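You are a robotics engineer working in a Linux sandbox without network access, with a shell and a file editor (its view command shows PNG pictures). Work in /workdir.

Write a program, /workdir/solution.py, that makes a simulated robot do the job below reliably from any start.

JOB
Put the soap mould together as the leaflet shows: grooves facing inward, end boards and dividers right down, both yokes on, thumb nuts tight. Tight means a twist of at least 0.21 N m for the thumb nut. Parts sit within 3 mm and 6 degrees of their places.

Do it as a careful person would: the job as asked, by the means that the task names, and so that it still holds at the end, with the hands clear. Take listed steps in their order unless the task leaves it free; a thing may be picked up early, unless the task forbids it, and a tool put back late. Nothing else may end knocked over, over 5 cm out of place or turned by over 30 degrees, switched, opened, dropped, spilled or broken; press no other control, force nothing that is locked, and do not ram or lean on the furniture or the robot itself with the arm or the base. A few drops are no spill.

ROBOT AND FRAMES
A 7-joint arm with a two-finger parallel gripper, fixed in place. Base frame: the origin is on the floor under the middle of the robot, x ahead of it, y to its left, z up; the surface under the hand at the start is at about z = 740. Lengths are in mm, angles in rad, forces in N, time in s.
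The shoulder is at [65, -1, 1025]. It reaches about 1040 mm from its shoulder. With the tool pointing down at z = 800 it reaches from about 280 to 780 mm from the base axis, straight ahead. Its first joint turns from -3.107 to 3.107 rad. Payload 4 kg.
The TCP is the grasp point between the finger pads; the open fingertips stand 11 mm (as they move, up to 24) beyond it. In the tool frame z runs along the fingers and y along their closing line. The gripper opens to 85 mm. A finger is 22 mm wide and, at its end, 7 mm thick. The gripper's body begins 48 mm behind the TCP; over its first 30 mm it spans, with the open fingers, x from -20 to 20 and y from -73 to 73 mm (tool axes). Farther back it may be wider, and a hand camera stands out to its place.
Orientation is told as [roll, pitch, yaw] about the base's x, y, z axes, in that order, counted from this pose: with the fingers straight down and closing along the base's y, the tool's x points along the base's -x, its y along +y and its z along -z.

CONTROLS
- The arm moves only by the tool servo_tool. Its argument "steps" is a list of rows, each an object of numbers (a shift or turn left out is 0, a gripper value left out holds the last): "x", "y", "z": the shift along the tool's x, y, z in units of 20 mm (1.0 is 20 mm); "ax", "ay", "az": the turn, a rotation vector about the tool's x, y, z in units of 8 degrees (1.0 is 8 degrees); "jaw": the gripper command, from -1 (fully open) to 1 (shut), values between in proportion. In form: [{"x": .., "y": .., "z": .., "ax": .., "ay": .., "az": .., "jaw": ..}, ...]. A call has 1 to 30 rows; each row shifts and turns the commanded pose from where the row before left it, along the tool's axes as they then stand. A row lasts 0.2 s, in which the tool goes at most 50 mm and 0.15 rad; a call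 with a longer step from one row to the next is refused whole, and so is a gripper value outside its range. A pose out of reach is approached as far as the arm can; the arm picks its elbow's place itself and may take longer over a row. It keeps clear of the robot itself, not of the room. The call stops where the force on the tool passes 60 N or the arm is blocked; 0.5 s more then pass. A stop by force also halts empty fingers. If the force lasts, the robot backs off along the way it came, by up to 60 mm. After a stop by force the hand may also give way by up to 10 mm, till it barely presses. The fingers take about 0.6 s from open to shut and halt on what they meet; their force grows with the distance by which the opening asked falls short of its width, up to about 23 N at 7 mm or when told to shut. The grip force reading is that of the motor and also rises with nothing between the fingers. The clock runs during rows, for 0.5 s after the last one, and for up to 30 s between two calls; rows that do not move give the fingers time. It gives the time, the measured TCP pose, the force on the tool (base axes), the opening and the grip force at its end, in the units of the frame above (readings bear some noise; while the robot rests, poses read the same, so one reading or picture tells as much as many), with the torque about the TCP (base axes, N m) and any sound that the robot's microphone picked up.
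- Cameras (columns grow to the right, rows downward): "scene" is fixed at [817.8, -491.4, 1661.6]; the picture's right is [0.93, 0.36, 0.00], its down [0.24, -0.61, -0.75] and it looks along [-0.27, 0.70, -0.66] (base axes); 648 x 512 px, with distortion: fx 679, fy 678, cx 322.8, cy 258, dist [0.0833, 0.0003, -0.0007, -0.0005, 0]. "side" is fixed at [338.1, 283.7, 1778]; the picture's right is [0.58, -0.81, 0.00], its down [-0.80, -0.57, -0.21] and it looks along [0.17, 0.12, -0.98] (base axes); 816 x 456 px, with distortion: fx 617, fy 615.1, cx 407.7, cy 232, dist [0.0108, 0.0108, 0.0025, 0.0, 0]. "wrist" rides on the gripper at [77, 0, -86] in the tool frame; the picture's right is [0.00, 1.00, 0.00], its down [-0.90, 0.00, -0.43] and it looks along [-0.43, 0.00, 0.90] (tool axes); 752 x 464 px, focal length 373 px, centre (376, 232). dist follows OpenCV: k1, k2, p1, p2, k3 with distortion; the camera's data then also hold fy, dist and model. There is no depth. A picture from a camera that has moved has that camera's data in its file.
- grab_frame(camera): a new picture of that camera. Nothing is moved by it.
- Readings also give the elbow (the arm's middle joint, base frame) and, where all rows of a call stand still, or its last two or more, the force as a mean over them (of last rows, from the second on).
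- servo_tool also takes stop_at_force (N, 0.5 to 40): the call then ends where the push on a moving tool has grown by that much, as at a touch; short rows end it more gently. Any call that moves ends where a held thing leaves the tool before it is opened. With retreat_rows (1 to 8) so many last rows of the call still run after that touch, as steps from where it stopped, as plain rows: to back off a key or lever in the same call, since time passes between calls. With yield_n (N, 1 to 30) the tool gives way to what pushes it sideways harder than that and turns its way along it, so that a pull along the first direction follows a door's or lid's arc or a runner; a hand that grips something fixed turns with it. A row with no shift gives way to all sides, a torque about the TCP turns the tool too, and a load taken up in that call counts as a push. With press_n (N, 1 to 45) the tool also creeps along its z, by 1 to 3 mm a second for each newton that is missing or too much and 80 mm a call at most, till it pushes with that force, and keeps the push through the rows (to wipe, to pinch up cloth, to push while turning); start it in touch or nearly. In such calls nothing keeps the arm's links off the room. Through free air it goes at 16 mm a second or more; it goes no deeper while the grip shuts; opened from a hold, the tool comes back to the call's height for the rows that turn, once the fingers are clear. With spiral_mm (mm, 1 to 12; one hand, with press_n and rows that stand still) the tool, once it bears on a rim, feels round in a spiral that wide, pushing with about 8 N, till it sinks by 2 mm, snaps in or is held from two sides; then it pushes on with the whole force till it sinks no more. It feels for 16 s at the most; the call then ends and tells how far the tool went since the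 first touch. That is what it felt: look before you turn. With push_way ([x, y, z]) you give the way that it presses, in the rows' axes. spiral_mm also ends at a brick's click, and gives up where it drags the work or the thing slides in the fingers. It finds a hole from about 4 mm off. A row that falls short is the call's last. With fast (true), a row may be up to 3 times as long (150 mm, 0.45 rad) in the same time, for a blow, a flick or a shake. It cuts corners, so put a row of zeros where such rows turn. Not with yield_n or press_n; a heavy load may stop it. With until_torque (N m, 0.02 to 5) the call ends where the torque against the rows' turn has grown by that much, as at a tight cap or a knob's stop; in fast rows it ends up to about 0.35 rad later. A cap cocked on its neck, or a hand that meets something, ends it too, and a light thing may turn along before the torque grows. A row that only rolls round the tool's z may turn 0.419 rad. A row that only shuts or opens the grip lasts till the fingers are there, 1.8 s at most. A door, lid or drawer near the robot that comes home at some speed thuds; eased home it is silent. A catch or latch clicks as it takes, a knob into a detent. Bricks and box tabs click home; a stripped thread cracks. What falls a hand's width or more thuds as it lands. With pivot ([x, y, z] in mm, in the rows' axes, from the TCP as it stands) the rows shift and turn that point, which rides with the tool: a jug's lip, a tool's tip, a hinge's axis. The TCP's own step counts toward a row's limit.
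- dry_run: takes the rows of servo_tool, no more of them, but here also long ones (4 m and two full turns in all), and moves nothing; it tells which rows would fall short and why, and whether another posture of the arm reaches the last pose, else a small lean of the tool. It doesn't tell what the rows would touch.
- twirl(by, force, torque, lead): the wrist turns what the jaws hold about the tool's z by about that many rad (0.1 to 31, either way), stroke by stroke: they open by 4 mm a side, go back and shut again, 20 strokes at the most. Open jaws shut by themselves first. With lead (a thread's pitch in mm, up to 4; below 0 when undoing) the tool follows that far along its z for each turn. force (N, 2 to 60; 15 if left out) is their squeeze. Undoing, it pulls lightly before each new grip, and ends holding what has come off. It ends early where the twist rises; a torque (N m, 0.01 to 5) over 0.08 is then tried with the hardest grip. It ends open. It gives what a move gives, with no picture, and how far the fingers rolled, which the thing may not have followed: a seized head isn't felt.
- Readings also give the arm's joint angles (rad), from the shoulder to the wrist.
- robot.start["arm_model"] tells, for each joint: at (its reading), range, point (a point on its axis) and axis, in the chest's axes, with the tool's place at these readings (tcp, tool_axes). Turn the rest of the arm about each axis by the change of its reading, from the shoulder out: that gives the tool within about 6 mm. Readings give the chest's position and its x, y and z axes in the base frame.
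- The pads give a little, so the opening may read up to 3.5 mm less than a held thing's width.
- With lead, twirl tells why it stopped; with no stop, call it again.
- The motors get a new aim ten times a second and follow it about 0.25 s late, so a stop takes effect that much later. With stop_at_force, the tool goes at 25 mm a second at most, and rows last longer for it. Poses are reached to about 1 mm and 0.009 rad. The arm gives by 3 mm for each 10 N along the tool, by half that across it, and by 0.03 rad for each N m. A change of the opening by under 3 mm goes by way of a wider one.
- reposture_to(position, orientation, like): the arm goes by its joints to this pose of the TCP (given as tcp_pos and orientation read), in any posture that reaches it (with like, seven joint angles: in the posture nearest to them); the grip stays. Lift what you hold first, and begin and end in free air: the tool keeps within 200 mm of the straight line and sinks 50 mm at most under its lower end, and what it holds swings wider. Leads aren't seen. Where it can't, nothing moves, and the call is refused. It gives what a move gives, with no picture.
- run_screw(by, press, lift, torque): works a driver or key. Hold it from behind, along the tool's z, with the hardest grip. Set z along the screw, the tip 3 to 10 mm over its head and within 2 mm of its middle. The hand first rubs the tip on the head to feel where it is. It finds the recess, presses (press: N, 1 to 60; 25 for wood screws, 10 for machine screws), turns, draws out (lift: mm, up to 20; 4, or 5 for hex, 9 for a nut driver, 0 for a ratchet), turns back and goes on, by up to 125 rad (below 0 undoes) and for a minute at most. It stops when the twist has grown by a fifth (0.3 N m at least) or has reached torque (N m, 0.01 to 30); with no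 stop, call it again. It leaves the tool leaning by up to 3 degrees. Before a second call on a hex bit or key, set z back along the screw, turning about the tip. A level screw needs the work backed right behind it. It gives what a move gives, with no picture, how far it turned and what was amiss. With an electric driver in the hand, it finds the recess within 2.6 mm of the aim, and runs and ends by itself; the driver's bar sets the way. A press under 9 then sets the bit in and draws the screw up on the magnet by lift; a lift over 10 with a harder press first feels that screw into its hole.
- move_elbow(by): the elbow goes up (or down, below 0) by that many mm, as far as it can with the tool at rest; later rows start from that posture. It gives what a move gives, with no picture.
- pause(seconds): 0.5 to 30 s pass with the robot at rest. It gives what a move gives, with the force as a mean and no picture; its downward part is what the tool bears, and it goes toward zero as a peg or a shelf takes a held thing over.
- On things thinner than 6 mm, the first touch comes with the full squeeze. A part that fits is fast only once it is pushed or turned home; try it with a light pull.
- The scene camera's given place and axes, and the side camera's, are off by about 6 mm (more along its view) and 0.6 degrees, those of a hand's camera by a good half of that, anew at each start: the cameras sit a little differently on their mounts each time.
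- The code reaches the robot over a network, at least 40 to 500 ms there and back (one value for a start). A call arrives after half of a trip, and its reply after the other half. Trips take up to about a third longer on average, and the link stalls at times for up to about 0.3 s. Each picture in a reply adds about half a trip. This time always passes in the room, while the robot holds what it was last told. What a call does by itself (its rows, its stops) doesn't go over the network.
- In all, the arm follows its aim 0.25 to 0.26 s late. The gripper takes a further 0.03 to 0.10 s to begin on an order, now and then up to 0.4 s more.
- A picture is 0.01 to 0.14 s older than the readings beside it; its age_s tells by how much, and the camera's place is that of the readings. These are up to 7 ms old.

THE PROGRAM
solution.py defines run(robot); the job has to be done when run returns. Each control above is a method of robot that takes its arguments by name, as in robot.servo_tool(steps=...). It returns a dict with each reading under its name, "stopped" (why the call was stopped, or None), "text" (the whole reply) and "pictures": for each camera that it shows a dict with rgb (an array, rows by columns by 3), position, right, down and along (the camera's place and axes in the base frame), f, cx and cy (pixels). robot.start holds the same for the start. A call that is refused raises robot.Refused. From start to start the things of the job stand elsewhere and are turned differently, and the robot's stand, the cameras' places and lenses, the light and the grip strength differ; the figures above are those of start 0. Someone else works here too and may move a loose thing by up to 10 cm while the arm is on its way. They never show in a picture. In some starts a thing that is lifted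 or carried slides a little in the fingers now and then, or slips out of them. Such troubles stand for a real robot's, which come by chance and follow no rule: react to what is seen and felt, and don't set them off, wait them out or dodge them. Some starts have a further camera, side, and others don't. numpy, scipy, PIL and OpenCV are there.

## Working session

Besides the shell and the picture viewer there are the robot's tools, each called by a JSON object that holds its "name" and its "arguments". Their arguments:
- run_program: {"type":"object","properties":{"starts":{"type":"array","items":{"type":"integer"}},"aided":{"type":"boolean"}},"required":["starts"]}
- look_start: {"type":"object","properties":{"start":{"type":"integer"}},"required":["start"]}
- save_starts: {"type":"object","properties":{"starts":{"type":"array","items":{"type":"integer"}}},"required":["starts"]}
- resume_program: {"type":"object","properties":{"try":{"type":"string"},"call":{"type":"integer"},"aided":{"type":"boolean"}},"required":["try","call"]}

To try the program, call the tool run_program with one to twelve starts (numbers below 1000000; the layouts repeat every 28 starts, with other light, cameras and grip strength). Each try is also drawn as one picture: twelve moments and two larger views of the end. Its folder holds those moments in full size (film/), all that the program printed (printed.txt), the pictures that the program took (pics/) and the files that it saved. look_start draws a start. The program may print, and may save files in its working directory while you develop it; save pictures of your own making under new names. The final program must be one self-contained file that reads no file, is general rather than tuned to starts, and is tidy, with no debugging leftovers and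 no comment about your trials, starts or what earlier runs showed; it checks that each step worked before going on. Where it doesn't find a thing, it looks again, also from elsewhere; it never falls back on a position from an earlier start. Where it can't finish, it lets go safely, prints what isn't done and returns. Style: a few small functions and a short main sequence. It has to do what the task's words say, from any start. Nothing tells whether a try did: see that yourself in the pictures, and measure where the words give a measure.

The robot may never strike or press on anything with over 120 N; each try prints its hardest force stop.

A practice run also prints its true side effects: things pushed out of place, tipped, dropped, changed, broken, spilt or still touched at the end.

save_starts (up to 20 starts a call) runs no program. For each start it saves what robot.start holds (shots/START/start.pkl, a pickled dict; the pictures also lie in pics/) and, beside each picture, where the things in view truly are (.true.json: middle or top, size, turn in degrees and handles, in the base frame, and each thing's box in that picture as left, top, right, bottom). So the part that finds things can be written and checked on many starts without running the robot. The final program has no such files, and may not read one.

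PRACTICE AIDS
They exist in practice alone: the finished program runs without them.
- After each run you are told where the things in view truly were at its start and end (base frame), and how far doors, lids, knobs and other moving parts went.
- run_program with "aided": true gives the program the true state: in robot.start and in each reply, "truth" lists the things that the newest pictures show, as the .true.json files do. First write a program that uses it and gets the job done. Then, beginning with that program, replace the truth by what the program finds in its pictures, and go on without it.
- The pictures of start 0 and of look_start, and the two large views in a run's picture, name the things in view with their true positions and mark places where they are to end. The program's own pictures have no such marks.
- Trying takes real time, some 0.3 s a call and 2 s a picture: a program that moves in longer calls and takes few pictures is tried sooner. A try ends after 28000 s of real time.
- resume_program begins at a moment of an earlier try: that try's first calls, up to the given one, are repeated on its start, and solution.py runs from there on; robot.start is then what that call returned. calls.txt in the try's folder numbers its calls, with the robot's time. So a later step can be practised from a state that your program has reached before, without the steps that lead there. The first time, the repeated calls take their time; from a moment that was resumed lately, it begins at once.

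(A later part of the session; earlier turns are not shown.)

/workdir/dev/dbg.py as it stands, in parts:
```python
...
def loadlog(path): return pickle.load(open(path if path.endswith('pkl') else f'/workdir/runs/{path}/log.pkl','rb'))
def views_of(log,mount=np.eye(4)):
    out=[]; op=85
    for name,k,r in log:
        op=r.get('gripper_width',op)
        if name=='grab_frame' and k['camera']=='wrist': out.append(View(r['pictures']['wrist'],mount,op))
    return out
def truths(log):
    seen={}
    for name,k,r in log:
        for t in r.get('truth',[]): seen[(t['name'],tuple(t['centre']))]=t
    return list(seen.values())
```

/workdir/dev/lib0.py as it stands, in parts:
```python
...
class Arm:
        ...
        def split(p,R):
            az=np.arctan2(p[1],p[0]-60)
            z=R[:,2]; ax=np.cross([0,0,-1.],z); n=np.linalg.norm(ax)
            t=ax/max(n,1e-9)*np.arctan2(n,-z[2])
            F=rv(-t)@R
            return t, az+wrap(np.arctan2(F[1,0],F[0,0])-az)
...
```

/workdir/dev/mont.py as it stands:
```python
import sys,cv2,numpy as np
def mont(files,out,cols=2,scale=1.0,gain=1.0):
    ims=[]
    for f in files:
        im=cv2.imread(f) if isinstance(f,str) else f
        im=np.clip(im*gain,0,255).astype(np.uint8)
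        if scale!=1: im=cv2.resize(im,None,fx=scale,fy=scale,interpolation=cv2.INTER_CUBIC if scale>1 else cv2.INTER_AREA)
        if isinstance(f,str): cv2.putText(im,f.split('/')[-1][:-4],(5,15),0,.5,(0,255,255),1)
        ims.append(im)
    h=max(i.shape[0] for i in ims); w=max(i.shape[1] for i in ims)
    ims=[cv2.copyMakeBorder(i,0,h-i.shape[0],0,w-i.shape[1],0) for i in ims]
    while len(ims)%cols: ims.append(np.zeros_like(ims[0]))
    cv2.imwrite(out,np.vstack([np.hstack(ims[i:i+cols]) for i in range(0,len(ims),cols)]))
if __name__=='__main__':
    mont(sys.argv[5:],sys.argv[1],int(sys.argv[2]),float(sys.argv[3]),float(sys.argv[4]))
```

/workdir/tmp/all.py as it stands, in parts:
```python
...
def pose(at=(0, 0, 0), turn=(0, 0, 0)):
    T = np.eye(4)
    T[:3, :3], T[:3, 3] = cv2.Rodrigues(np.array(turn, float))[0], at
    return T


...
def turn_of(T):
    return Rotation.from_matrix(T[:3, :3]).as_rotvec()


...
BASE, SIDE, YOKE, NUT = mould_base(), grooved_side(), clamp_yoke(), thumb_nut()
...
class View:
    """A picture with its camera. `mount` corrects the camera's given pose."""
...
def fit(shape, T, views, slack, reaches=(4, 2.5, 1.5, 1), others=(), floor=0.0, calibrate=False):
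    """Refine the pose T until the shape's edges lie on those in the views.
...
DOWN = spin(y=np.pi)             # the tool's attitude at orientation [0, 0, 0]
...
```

View /workdir/tmp/m.png

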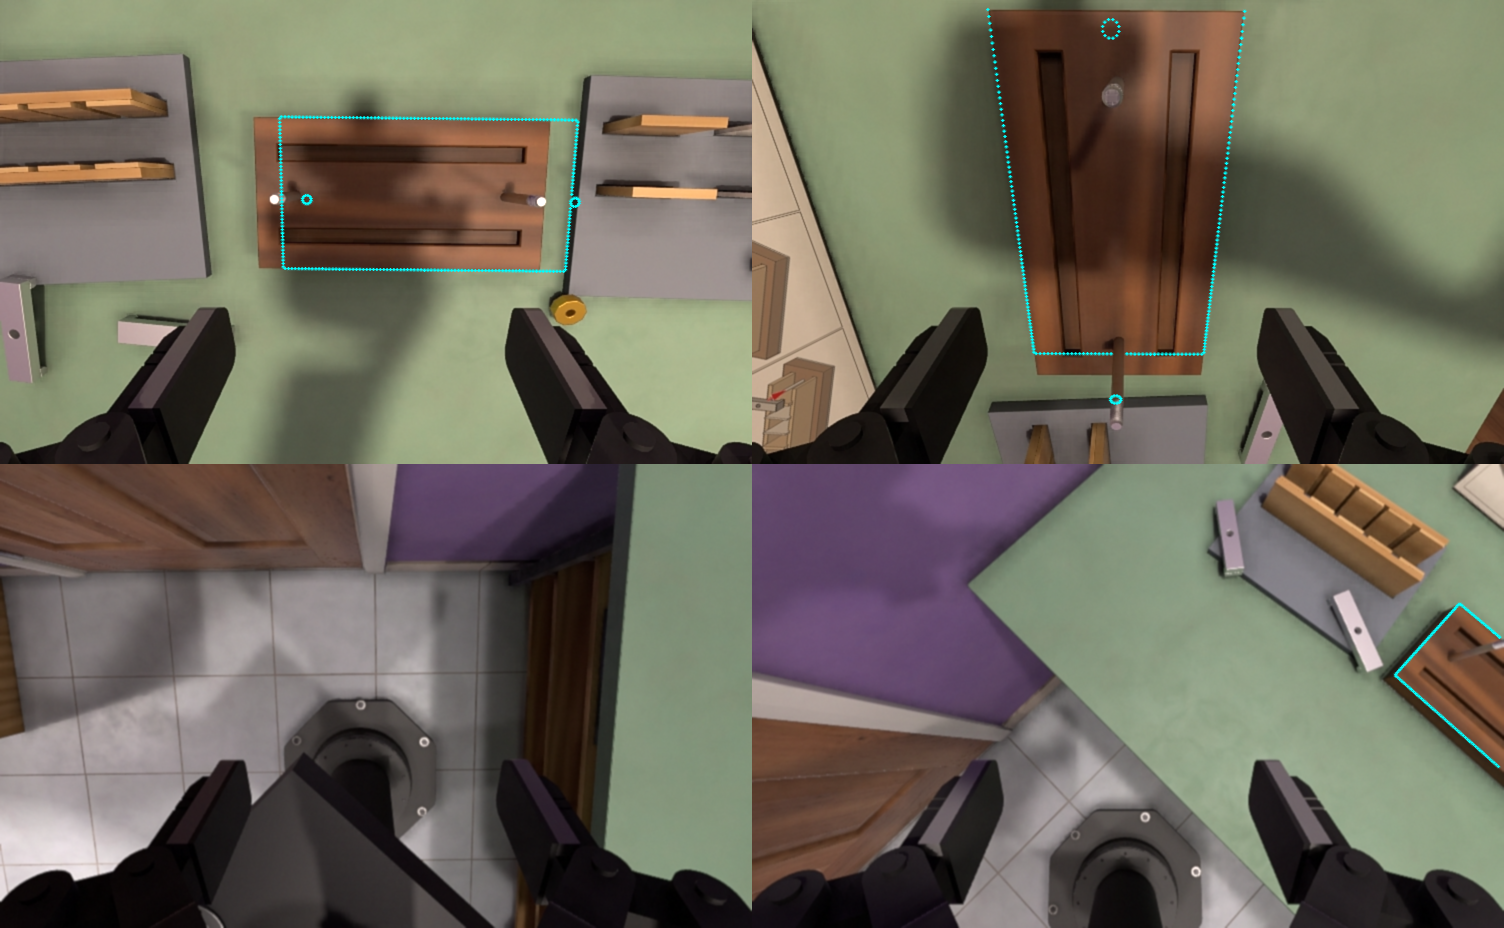

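```bash
cd /workdir/dev; python3 - <<'EOF'
from dbg import *
def tool(r): return pose(r["tcp_pos"], Rotation.from_euler("xyz", r["orientation"]).as_rotvec()) @ DOWN
def trace(name,lo,hi,all=False):
    log=loadlog(name); aim=tool(log[0][2]); last=0
    for i,(n,k,r) in enumerate(log[:hi]):
        if 'tcp_pos' not in r: continue
        if n=='servo_tool':
            for s in k['steps']: aim=aim@pose([20*s.get(c,0) for c in 'xyz'],[np.radians(8)*s.get('a'+c,0) for c in 'xyz'])
        e=inv(aim)@tool(r); d=norm(e[:3,3])
        if i>=lo and (all or abs(d-last)>3): print(i,n,len(k.get('steps',[])),r['tcp_pos'],aim[:3,3],round(d,1),round(norm(turn_of(e)),3),r['joint angles'],r['stopped'],[l for l in r['text'].split('\n')[10:] if 'chest' not in l and 'allow' not in l])
        last=d
        if r['stopped']: aim=tool(r); last=0
trace('010_start17',0,22,True)
trace('010_start17',22,330)
EOF
```

```text
0 start 0 [148.9, -398.0, 1078.1] [ 148.9 -398.  1078.1] 0.0 0.0 [-1.347, 0.232, 0.009, 1.489, -0.002, 1.421, -1.785] None []
1 servo_tool 23 [432.9, -425.1, 995.0] [ 433.26 -425.23  994.14] 0.9 0.002 [-1.162, 0.494, -0.483, 1.484, 0.311, 0.93, -0.239] None []
3 servo_tool 17 [425.6, -481.3, 909.2] [ 425.94 -481.06  909.17] 0.4 0.004 [-0.953, 0.812, -0.061, 1.072, 0.045, 1.257, -1.461] None []
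5 servo_tool 16 [431.8, -481.7, 909.2] [ 432.06 -481.06  909.17] 0.7 0.004 [-1.1, 0.866, -0.431, 1.035, 0.339, 1.306, -0.073] None []
7 servo_tool 16 [431.8, -475.3, 909.2] [ 432.06 -474.94  909.17] 0.4 0.003 [-1.218, 0.927, -0.757, 1.056, 0.6, 1.36, 1.342] None []
8 move_elbow 0 [431.9, -475.3, 909.2] [ 432.06 -474.94  909.17] 0.4 0.004 [-0.927, 0.81, -0.044, 1.075, 0.037, 1.257, 1.67] None []
10 servo_tool 20 [278.2, 211.4, 994.1] [276.45 211.94 994.14] 1.8 0.004 [-0.435, -0.265, -0.923, 2.199, -0.387, 0.845, 0.492] None []
11 move_elbow 0 [278.2, 211.2, 993.9] [276.45 211.94 994.14] 1.9 0.004 [-0.271, -0.22, -0.826, 2.203, -0.305, 0.815, 0.387] None []
13 servo_tool 13 [380.4, -1.0, 1090.8] [ 380.    0. 1090.] 1.3 0.006 [-0.482, -0.412, -0.264, 2.171, -0.304, 0.798, 0.356] None []
16 servo_tool 14 [446.9, -391.0, 991.7] [ 446.84 -391.55  994.14] 2.5 0.003 [-0.679, 0.414, 0.166, 1.562, -0.094, 0.873, 0.079] None []
18 servo_tool 18 [428.8, -478.7, 908.2] [ 428.94 -478.06  909.17] 1.2 0.005 [-0.681, 0.845, 0.524, 1.08, -0.391, 1.311, -1.206] None []
20 servo_tool 16 [434.5, -478.6, 909.3] [ 435.06 -478.06  909.17] 0.8 0.002 [-0.836, 0.82, 0.162, 1.054, -0.124, 1.278, 0.197] None []
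43 servo_tool 22 [145.9, 103.7, 916.2] [130.93  92.77 909.17] 19.8 0.195 [-0.326, -0.442, -0.735, 2.531, -0.368, 0.953, -1.309] None []
50 servo_tool 14 [240.2, 304.0, 1103.3] [ 264.75  272.6  1090.  ] 42.0 0.193 [0.257, -0.389, -0.494, 2.105, -0.424, 0.796, 0.426] None []
53 servo_tool 21 [536.4, -348.4, 1001.2] [ 428.41 -425.09  994.14] 132.6 0.196 [-0.353, 0.517, 0.475, 1.405, -0.33, 0.988, 0.218] None []
55 servo_tool 17 [561.4, -381.3, 915.6] [ 444.94 -463.06  909.17] 142.4 0.195 [-0.386, 0.934, 0.73, 0.944, -0.597, 1.436, -1.197] None []
63 servo_tool 18 [649.0, -104.8, 1008.0] [ 585.81 -206.77  995.11] 120.7 0.192 [-0.208, 0.527, -0.152, 1.326, 0.237, 1.023, -0.613] None []
65 servo_tool 10 [768.5, -160.9, 887.6] [ 699.65 -292.66  865.84] 150.2 0.221 [-0.234, 1.312, -0.103, 0.056, 0.087, 1.733, -0.799] None []
82 servo_tool 19 [634.1, -102.7, 1012.3] [ 585.81 -206.77  995.11] 116.0 0.222 [0.145, 0.478, 0.412, 1.426, -0.112, 0.955, -0.328] None []
84 servo_tool 10 [768.1, -160.5, 888.6] [ 699.67 -292.58  865.8 ] 150.5 0.225 [-0.22, 1.302, 0.379, 0.065, -0.389, 1.742, -0.78] None []
101 servo_tool 19 [633.6, -103.5, 1012.3] [ 585.81 -206.77  995.11] 115.1 0.221 [0.356, 0.532, 0.773, 1.442, -0.354, 0.983, -0.143] None []
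104 servo_tool 10 [768.4, -161.1, 888.7] [ 699.43 -292.72  866.06] 150.3 0.223 [-0.225, 1.312, 0.286, 0.04, -0.298, 1.752, -0.787] None []
121 servo_tool 19 [632.2, -103.8, 1011.7] [ 585.81 -206.77  995.11] 114.1 0.224 [0.276, 0.506, 0.635, 1.436, -0.258, 0.97, -0.211] None []
123 servo_tool 10 [767.0, -163.9, 887.1] [ 699.6  -292.71  866.01] 146.9 0.219 [-0.211, 1.29, 0.548, 0.099, -0.552, 1.73, -0.766] None []
141 servo_tool 19 [334.6, -565.7, 997.0] [ 195.32 -594.09  995.11] 142.2 0.218 [-0.838, 0.696, 0.77, 1.216, -0.775, 1.251, 1.058] None []
144 servo_tool 15 [494.8, -582.0, 875.2] [ 344.07 -646.11  865.97] 164.1 0.224 [-0.93, 1.33, 0.693, 0.035, -0.721, 1.758, -0.801] None []
164 servo_tool 18 [334.5, -566.3, 997.2] [ 195.32 -594.09  995.11] 141.9 0.217 [-0.634, 1.061, 1.644, 1.227, -1.442, 1.742, 1.285] None []
167 servo_tool 15 [492.0, -584.4, 876.9] [ 344.31 -646.22  866.1 ] 160.5 0.245 [-0.934, 1.325, 0.777, 0.04, -0.806, 1.758, -0.771] None []
188 servo_tool 18 [330.2, -567.6, 999.9] [ 195.32 -594.09  995.11] 137.5 0.241 [-1.412, 0.648, -0.33, 1.183, -0.019, 1.073, 0.623] None []
190 servo_tool 15 [451.7, -561.4, 875.0] [ 309.26 -614.87  865.93] 152.4 0.24 [-0.96, 1.052, 0.077, 0.675, -0.108, 1.391, -0.749] None []
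207 servo_tool 18 [329.7, -567.9, 999.1] [ 195.32 -594.09  995.11] 137.0 0.242 [-1.426, 0.649, -0.354, 1.187, 0.0, 1.066, 0.614] None []
209 servo_tool 15 [452.4, -560.4, 875.8] [ 309.13 -615.1   866.1 ] 153.7 0.243 [-0.963, 1.052, 0.058, 0.672, -0.091, 1.395, -0.754] None []
226 servo_tool 18 [329.5, -568.0, 998.4] [ 195.32 -594.09  995.11] 136.7 0.238 [-1.417, 0.649, -0.339, 1.185, -0.007, 1.072, 0.614] None []
228 servo_tool 16 [397.0, -642.2, 871.8] [ 237.73 -680.65  865.84] 164.0 0.24 [-1.107, 1.339, 0.049, 0.042, -0.091, 1.74, -0.791] None []
239 servo_tool 30 [346.6, -666.6, 818.5] [ 234.02 -693.81  797.86] 117.7 0.155 [-1.004, 1.157, 0.333, 0.663, -0.15, 1.229, -1.023] stopped in row 20: the force on the tool changed by as much as was asked; the commanded pose now lies on the row's line, as far along as the tool got ["stopped in row 20: the force on the tool changed by as much as was asked; the commanded pose now lies on the row's line, as far along as the tool got"]
265 servo_tool 17 [453.7, -439.8, 822.9] [ 453.21 -440.    818.33] 4.6 0.009 [-0.62, 0.709, 0.351, 2.054, 0.675, -0.384, -0.707] stopped in row 17: the force on the tool changed by as much as was asked; the commanded pose now lies on the row's line, as far along as the tool got ["stopped in row 17: the force on the tool changed by as much as was asked; the commanded pose now lies on the row's line, as far along as the tool got"]
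```

```bash
cd /workdir/dev; cat >> dbg.py <<'EOF'
def tool_of(r): return pose(r["tcp_pos"], Rotation.from_euler("xyz", r["orientation"]).as_rotvec()) @ DOWN
def calls(log,lo,hi):
    for i,(n,k,r) in enumerate(log[:hi]):
        if i>=lo: print(i,n[:5],len(k.get('steps',[])),{a:b for a,b in k.items() if a not in('steps','camera')} or '',r.get('tcp_pos',''),r.get('gripper_width',''),r.get('grip_force',''),r.get('force',''),r.get('wrist_torque',''),str(r.get('stopped') or '')[:50])
def view_at(log,i,m):
    op=[r['gripper_width'] for n,k,r in log[:i+1] if 'gripper_width' in r][-1]
    return View(log[i][2]['pictures']['wrist'],m,op)
def tr(log,i,name): return [(t['centre'],t['yaw'],t['tilt']) for t in log[i][2].get('truth',[]) if t['name']==name]
def recal(log):
    V=views_of(log)[:4]; b=[t for t in truths(log) if t['name']=='mould base'][0]
    B,sc=fit(BASE,pose(b['centre'][:2]+[770],(0,0,np.radians(b['yaw']))),V,[10,10,1,1e-4,1e-4,.05],(12,8,5,3,2,1,1),calibrate=True)
    return inv(V[1].given)@V[1].camera,B
EOF
python3 - <<'EOF'
from dbg import *
log=loadlog('010_start25'); calls(log,36,46); calls(log,123,136)
for i in range(123,136):
    if log[i][0]=='grab_frame' or 1: print(i,tr(log,i,'end board')[:1])
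log=loadlog('010_start9'); calls(log,180,200)
for i in range(180,200): print(i,tr(log,i,'divider'))
EOF
```

```text
36 servo 8  [681.0, -261.8, 865.2] 85.1 0.0 [0.5, -0.1, -0.6] [0.0, -0.04, 0.0] 
37 servo 2  [683.2, -261.7, 850.7] 85.1 0.0 [0.7, -0.1, 0.2] [0.04, 0.01, 0.02] 
38 grab_ 0       
39 servo 1  [683.2, -261.7, 850.7] 24.3 0.0 [0.1, 0.4, 0.0] [-0.03, 0.0, 0.02] 
40 servo 7  [682.0, -262.4, 830.1] 24.3 0.0 [0.7, -0.3, 0.4] [-0.01, -0.03, 0.02] 
41 servo 10 {'stop_at_force': 6} [680.7, -263.0, 795.0] 24.3 0.0 [0.9, -0.3, 0.6] [-0.01, -0.03, -0.03] 
42 servo 1  [680.8, -262.9, 796.0] 12.2 35.6 [0.6, 0.6, 0.1] [-0.05, -0.01, -0.02] 
43 servo 6  [681.8, -262.4, 813.9] 12.2 35.6 [-0.5, -0.3, -0.7] [0.0, -0.02, 0.01] 
44 servo 7  [680.7, -262.7, 906.5] 0.1 28.5 [0.4, 0.8, 0.4] [0.01, 0.0, 0.02] 
45 servo 1  [680.7, -262.9, 906.5] 85.1 0.1 [0.3, 1.3, 0.2] [0.01, -0.03, 0.0] 
123 servo 2  [270.1, -583.9, 828.0] 20.6 0.0 [0.1, -0.2, 0.3] [0.0, 0.02, 0.01] 
124 servo 2  [270.2, -583.9, 828.8] 20.6 0.0 [0.0, 0.4, 0.2] [0.05, 0.02, 0.02] 
125 servo 8 {'stop_at_force': 6} [270.0, -584.1, 804.7] 20.6 0.0 [0.2, 1.2, 0.1] [-0.01, 0.02, 0.02] 
126 servo 1  [269.7, -583.8, 804.9] 8.3 36.2 [-0.3, 0.0, -0.2] [-0.01, 0.04, -0.04] 
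127 servo 6  [271.2, -584.7, 825.6] 8.3 35.7 [0.8, 0.2, 0.0] [0.0, -0.01, 0.0] 
128 servo 6  [270.5, -584.0, 913.5] 8.3 35.5 [0.6, 0.4, -0.7] [-0.02, 0.04, 0.0] 
129 servo 16  [455.8, -384.4, 916.1] 8.3 35.8 [0.1, 0.1, 0.6] [0.0, -0.02, -0.02] 
130 servo 2  [455.5, -384.5, 894.0] 8.3 35.7 [0.0, -0.4, 0.0] [0.0, -0.02, 0.0] 
131 grab_ 0       
132 servo 2  [456.6, -383.7, 889.9] 8.3 36.3 [0.4, 0.0, 0.6] [0.04, 0.0, -0.06] 
133 servo 2  [456.9, -382.3, 889.3] 8.3 35.8 [0.3, 0.5, 0.1] [-0.03, -0.03, -0.02] 
134 servo 2  [456.8, -382.4, 889.3] 8.3 35.6 [0.0, -0.1, -0.1] [-0.01, -0.01, -0.01] 
135 servo 17 {'stop_at_force': 5} [458.8, -383.9, 881.5] 8.3 35.6 [0.0, 0.1, 0.9] [0.0, 0.01, 0.02] stopped in row 6: the force on the tool changed by
123 [([269.0, -584.0, 771.0], -137.0, 0)]
124 [([269.0, -584.0, 771.0], -137.0, 0)]
125 [([269.0, -584.0, 771.0], -137.0, 0)]
126 [([270.0, -584.0, 772.0], -136.0, 0)]
127 [([271.0, -585.0, 792.0], -136.0, 0)]
128 [([270.0, -584.0, 880.0], -136.0, 0)]
129 [([457.0, -385.0, 878.0], -45.0, 1)]
130 [([456.0, -385.0, 856.0], -45.0, 1)]
131 [([456.0, -385.0, 856.0], -45.0, 1)]
132 [([458.0, -385.0, 852.0], -45.0, 2)]
133 [([458.0, -384.0, 851.0], -45.0, 2)]
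134 [([458.0, -384.0, 851.0], -45.0, 2)]
135 [([460.0, -385.0, 843.0], -45.0, 2)]
180 servo 10 {'stop_at_force': 6} [130.8, -714.6, 797.2] 16.1 0.0 [-0.2, -0.1, 0.1] [0.02, 0.02, 0.03] 
181 servo 1  [130.6, -714.6, 796.9] 4.1 19.4 [0.8, 0.1, -0.7] [0.02, 0.0, -0.01] 
182 servo 6  [131.3, -714.6, 817.5] 4.1 18.7 [-0.6, 0.0, 0.3] [-0.02, -0.02, 0.01] 
183 servo 7  [131.5, -714.8, 909.0] 4.1 18.9 [0.5, -0.3, -0.6] [0.0, 0.04, 0.01] 
184 servo 18  [323.0, -510.3, 909.3] 4.1 19.1 [0.5, 1.0, -0.4] [0.0, 0.0, -0.01] 
185 servo 2  [323.0, -510.7, 886.0] 4.1 18.8 [-0.5, 0.2, -0.6] [0.01, 0.03, -0.04] 
186 grab_ 0       
187 servo 2  [322.2, -510.5, 879.3] 4.1 19.4 [-0.2, -0.1, -0.4] [-0.01, 0.01, 0.01] 
188 servo 2  [323.5, -511.1, 879.2] 4.1 19.1 [-0.7, -0.8, 0.0] [-0.03, 0.03, 0.04] 
189 servo 2  [322.4, -511.5, 880.2] 4.1 19.5 [-0.8, 0.5, -0.2] [0.01, 0.0, 0.01] 
190 servo 17 {'stop_at_force': 5} [323.2, -511.4, 867.2] 4.1 19.3 [-1.0, -0.5, -0.5] [0.05, -0.02, -0.01] stopped in row 7: the force on the tool changed by
191 servo 14 {'stop_at_force': 9} [323.9, -512.0, 837.7] 4.1 18.7 [-0.7, 0.7, -0.4] [-0.02, 0.02, 0.02] stopped in row 13: the force on the tool changed b
192 servo 9  [321.2, -511.1, 879.5] 4.1 19.0 [0.1, -0.7, -0.5] [0.01, -0.01, 0.0] 
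193 servo 2  [321.6, -511.9, 879.3] 4.1 19.3 [-0.7, -0.4, -0.2] [-0.03, 0.01, -0.01] 
194 servo 17 {'stop_at_force': 5} [322.7, -512.6, 838.0] 4.1 19.5 [-0.7, -1.1, -0.6] [0.0, 0.03, 0.02] stopped in row 15: the force on the tool changed b
195 servo 7 {'stop_at_force': 9} [322.2, -512.5, 830.3] 4.1 19.1 [1.9, -0.5, 6.6] [0.14, 0.13, -0.01] 
196 servo 1  [322.2, -512.4, 830.6] 9.7 0.1 [0.1, 0.1, 0.7] [-0.02, -0.03, 0.0] 
197 servo 7  [316.6, -508.1, 870.7] 9.7 0.0 [0.3, 0.6, 0.4] [-0.03, 0.01, 0.0] 
198 servo 1  [317.0, -508.3, 870.8] 85.2 0.1 [-0.9, -0.3, 0.1] [0.04, -0.02, 0.01] 
199 servo 13  [326.7, -500.4, 917.2] 85.2 0.0 [-0.2, 0.0, 0.2] [-0.02, 0.03, 0.01] 
180 [([129.0, -717.0, 771.0], -138.0, 0), ([357.0, -484.0, 797.0], -45.0, 0)]
181 [([128.0, -716.0, 772.0], -138.0, 1), ([357.0, -484.0, 797.0], -45.0, 0)]
182 [([129.0, -716.0, 792.0], -138.0, 1), ([357.0, -484.0, 797.0], -45.0, 0)]
183 [([129.0, -717.0, 884.0], -138.0, 1), ([357.0, -484.0, 797.0], -45.0, 0)]
184 [([325.0, -512.0, 884.0], -45.0, 1), ([357.0, -484.0, 797.0], -45.0, 0)]
185 [([325.0, -512.0, 861.0], -45.0, 1), ([357.0, -484.0, 797.0], -45.0, 0)]
186 [([325.0, -513.0, 861.0], -45.0, 1), ([357.0, -484.0, 797.0], -45.0, 0)]
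187 [([323.0, -512.0, 854.0], -45.0, 3), ([357.0, -484.0, 797.0], -45.0, 0)]
188 [([324.0, -512.0, 854.0], -45.0, 4), ([357.0, -484.0, 797.0], -45.0, 0)]
189 [([323.0, -512.0, 855.0], -45.0, 4), ([357.0, -484.0, 797.0], -45.0, 0)]
190 [([324.0, -512.0, 842.0], -45.0, 5), ([357.0, -484.0, 797.0], -45.0, 0)]
191 [([324.0, -512.0, 819.0], -45.0, 42), ([357.0, -484.0, 797.0], -45.0, 0)]
192 [([322.0, -511.0, 860.0], -44.0, 42), ([356.0, -483.0, 797.0], -45.0, 0)]
193 [([322.0, -512.0, 860.0], -44.0, 42), ([356.0, -483.0, 797.0], -45.0, 0)]
194 [([323.0, -513.0, 819.0], -44.0, 42), ([356.0, -483.0, 797.0], -45.0, 0)]
195 [([323.0, -513.0, 812.0], -44.0, 49), ([356.0, -483.0, 797.0], -45.0, 0)]
196 [([325.0, -515.0, 803.0], -111.0, 90), ([355.0, -483.0, 797.0], -45.0, 0)]
197 [([325.0, -515.0, 803.0], -111.0, 90), ([355.0, -483.0, 797.0], -45.0, 0)]
198 [([325.0, -515.0, 803.0], -111.0, 90), ([355.0, -483.0, 797.0], -45.0, 0)]
199 [([325.0, -515.0, 803.0], -111.0, 90), ([355.0, -483.0, 797.0], -45.0, 0)]
```

```bash
cd /workdir/dev; python3 - <<'EOF'
from dbg import *
ims=[]
for name,i in (('010_start25',131),('010_start9',186),('010_start9',154),('009_start12',None),('010_start8',None),('010_start11',None)):
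    log=loadlog(name)
    if i is None or log[i][0]!='grab_frame': i=[j for j,(n,k,r) in enumerate(log) if n=='grab_frame' and 3<log[j-1][2].get('gripper_width',0)<5][0]
    v=view_at(log,i,np.eye(4)); print(name,i)
    im=np.clip(log[i][2]['pictures']['wrist']['rgb'][...,::-1]*1.5,0,255).astype(np.uint8)[110:464,330:430]
    ims.append(cv2.resize(im,None,fx=2.5,fy=2.5,interpolation=cv2.INTER_CUBIC))
mont(ims,'/workdir/tmp/m.png',6,1)
EOF
```

```text
010_start25 131
010_start9 186
010_start9 154
009_start12 160
010_start8 164
010_start11 162
```

View /workdir/tmp/m.png

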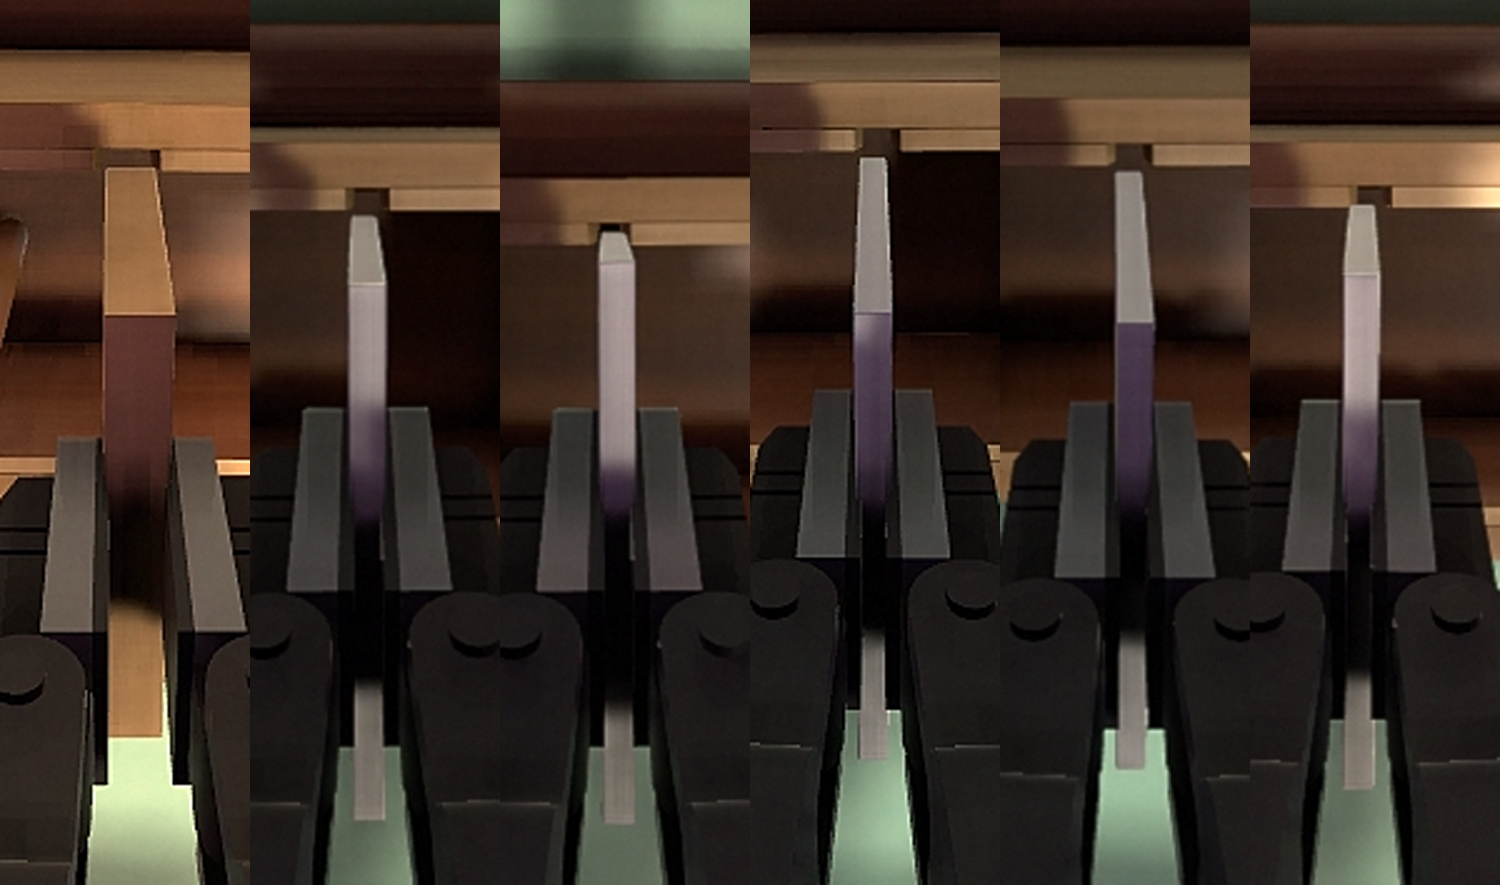

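```bash
cd /workdir; ls; ls dev src runs tmp | head -150; wc -l src/*.py dev/*.py
```

```text
dev
pics
runs
shots
solution.py
src
start0
tmp
dev:
build.sh
dbg.py
ex1.py
ex2.py
ex3.py
ex4.py
ex5.py
ex6.py
ex7.py
g1.py
g2.py
g3.py
g4.py
geo.py
lib0.py
mont.py
rec.py
t1.py
t2.py
t3.py
t4.py
t5.py
t6.py

runs:
003_start0
004_start25
005_start25
006_start1
006_start11
006_start12
006_start17
006_start20
006_start23
006_start24
006_start27
006_start3
006_start7
006_start8
006_start9
007_start3
008_start3
009_start1
009_start12
010_start0
010_start11
010_start17
010_start21
010_start23
010_start24
010_start25
010_start7
010_start8
010_start9

src:
a_geometry.py
b_shapes.py
c_vision.py
d_arm.py
e_find.py
f_handle.py

tmp:
all.py
cal.pkl
cal25.pkl
lay.py
leaf.png
m.png
scene_0.png
scene_18.png
scene_27.png
scene_9.png
src_v1
   71 src/a_geometry.py
  141 src/b_shapes.py
  151 src/c_vision.py
  137 src/d_arm.py
  101 src/e_find.py
   99 src/f_handle.py
   46 dev/dbg.py
   34 dev/ex1.py
   55 dev/ex2.py
   27 dev/ex3.py
   20 dev/ex4.py
   58 dev/ex5.py
   68 dev/ex6.py
   29 dev/ex7.py
   35 dev/g1.py
   18 dev/g2.py
   48 dev/g3.py
   14 dev/g4.py
   42 dev/geo.py
   62 dev/lib0.py
   15 dev/mont.py
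   22 dev/rec.py
   22 dev/t1.py
   11 dev/t2.py
   11 dev/t3.py
   18 dev/t4.py
   19 dev/t5.py
   16 dev/t6.py
 1390 total
```

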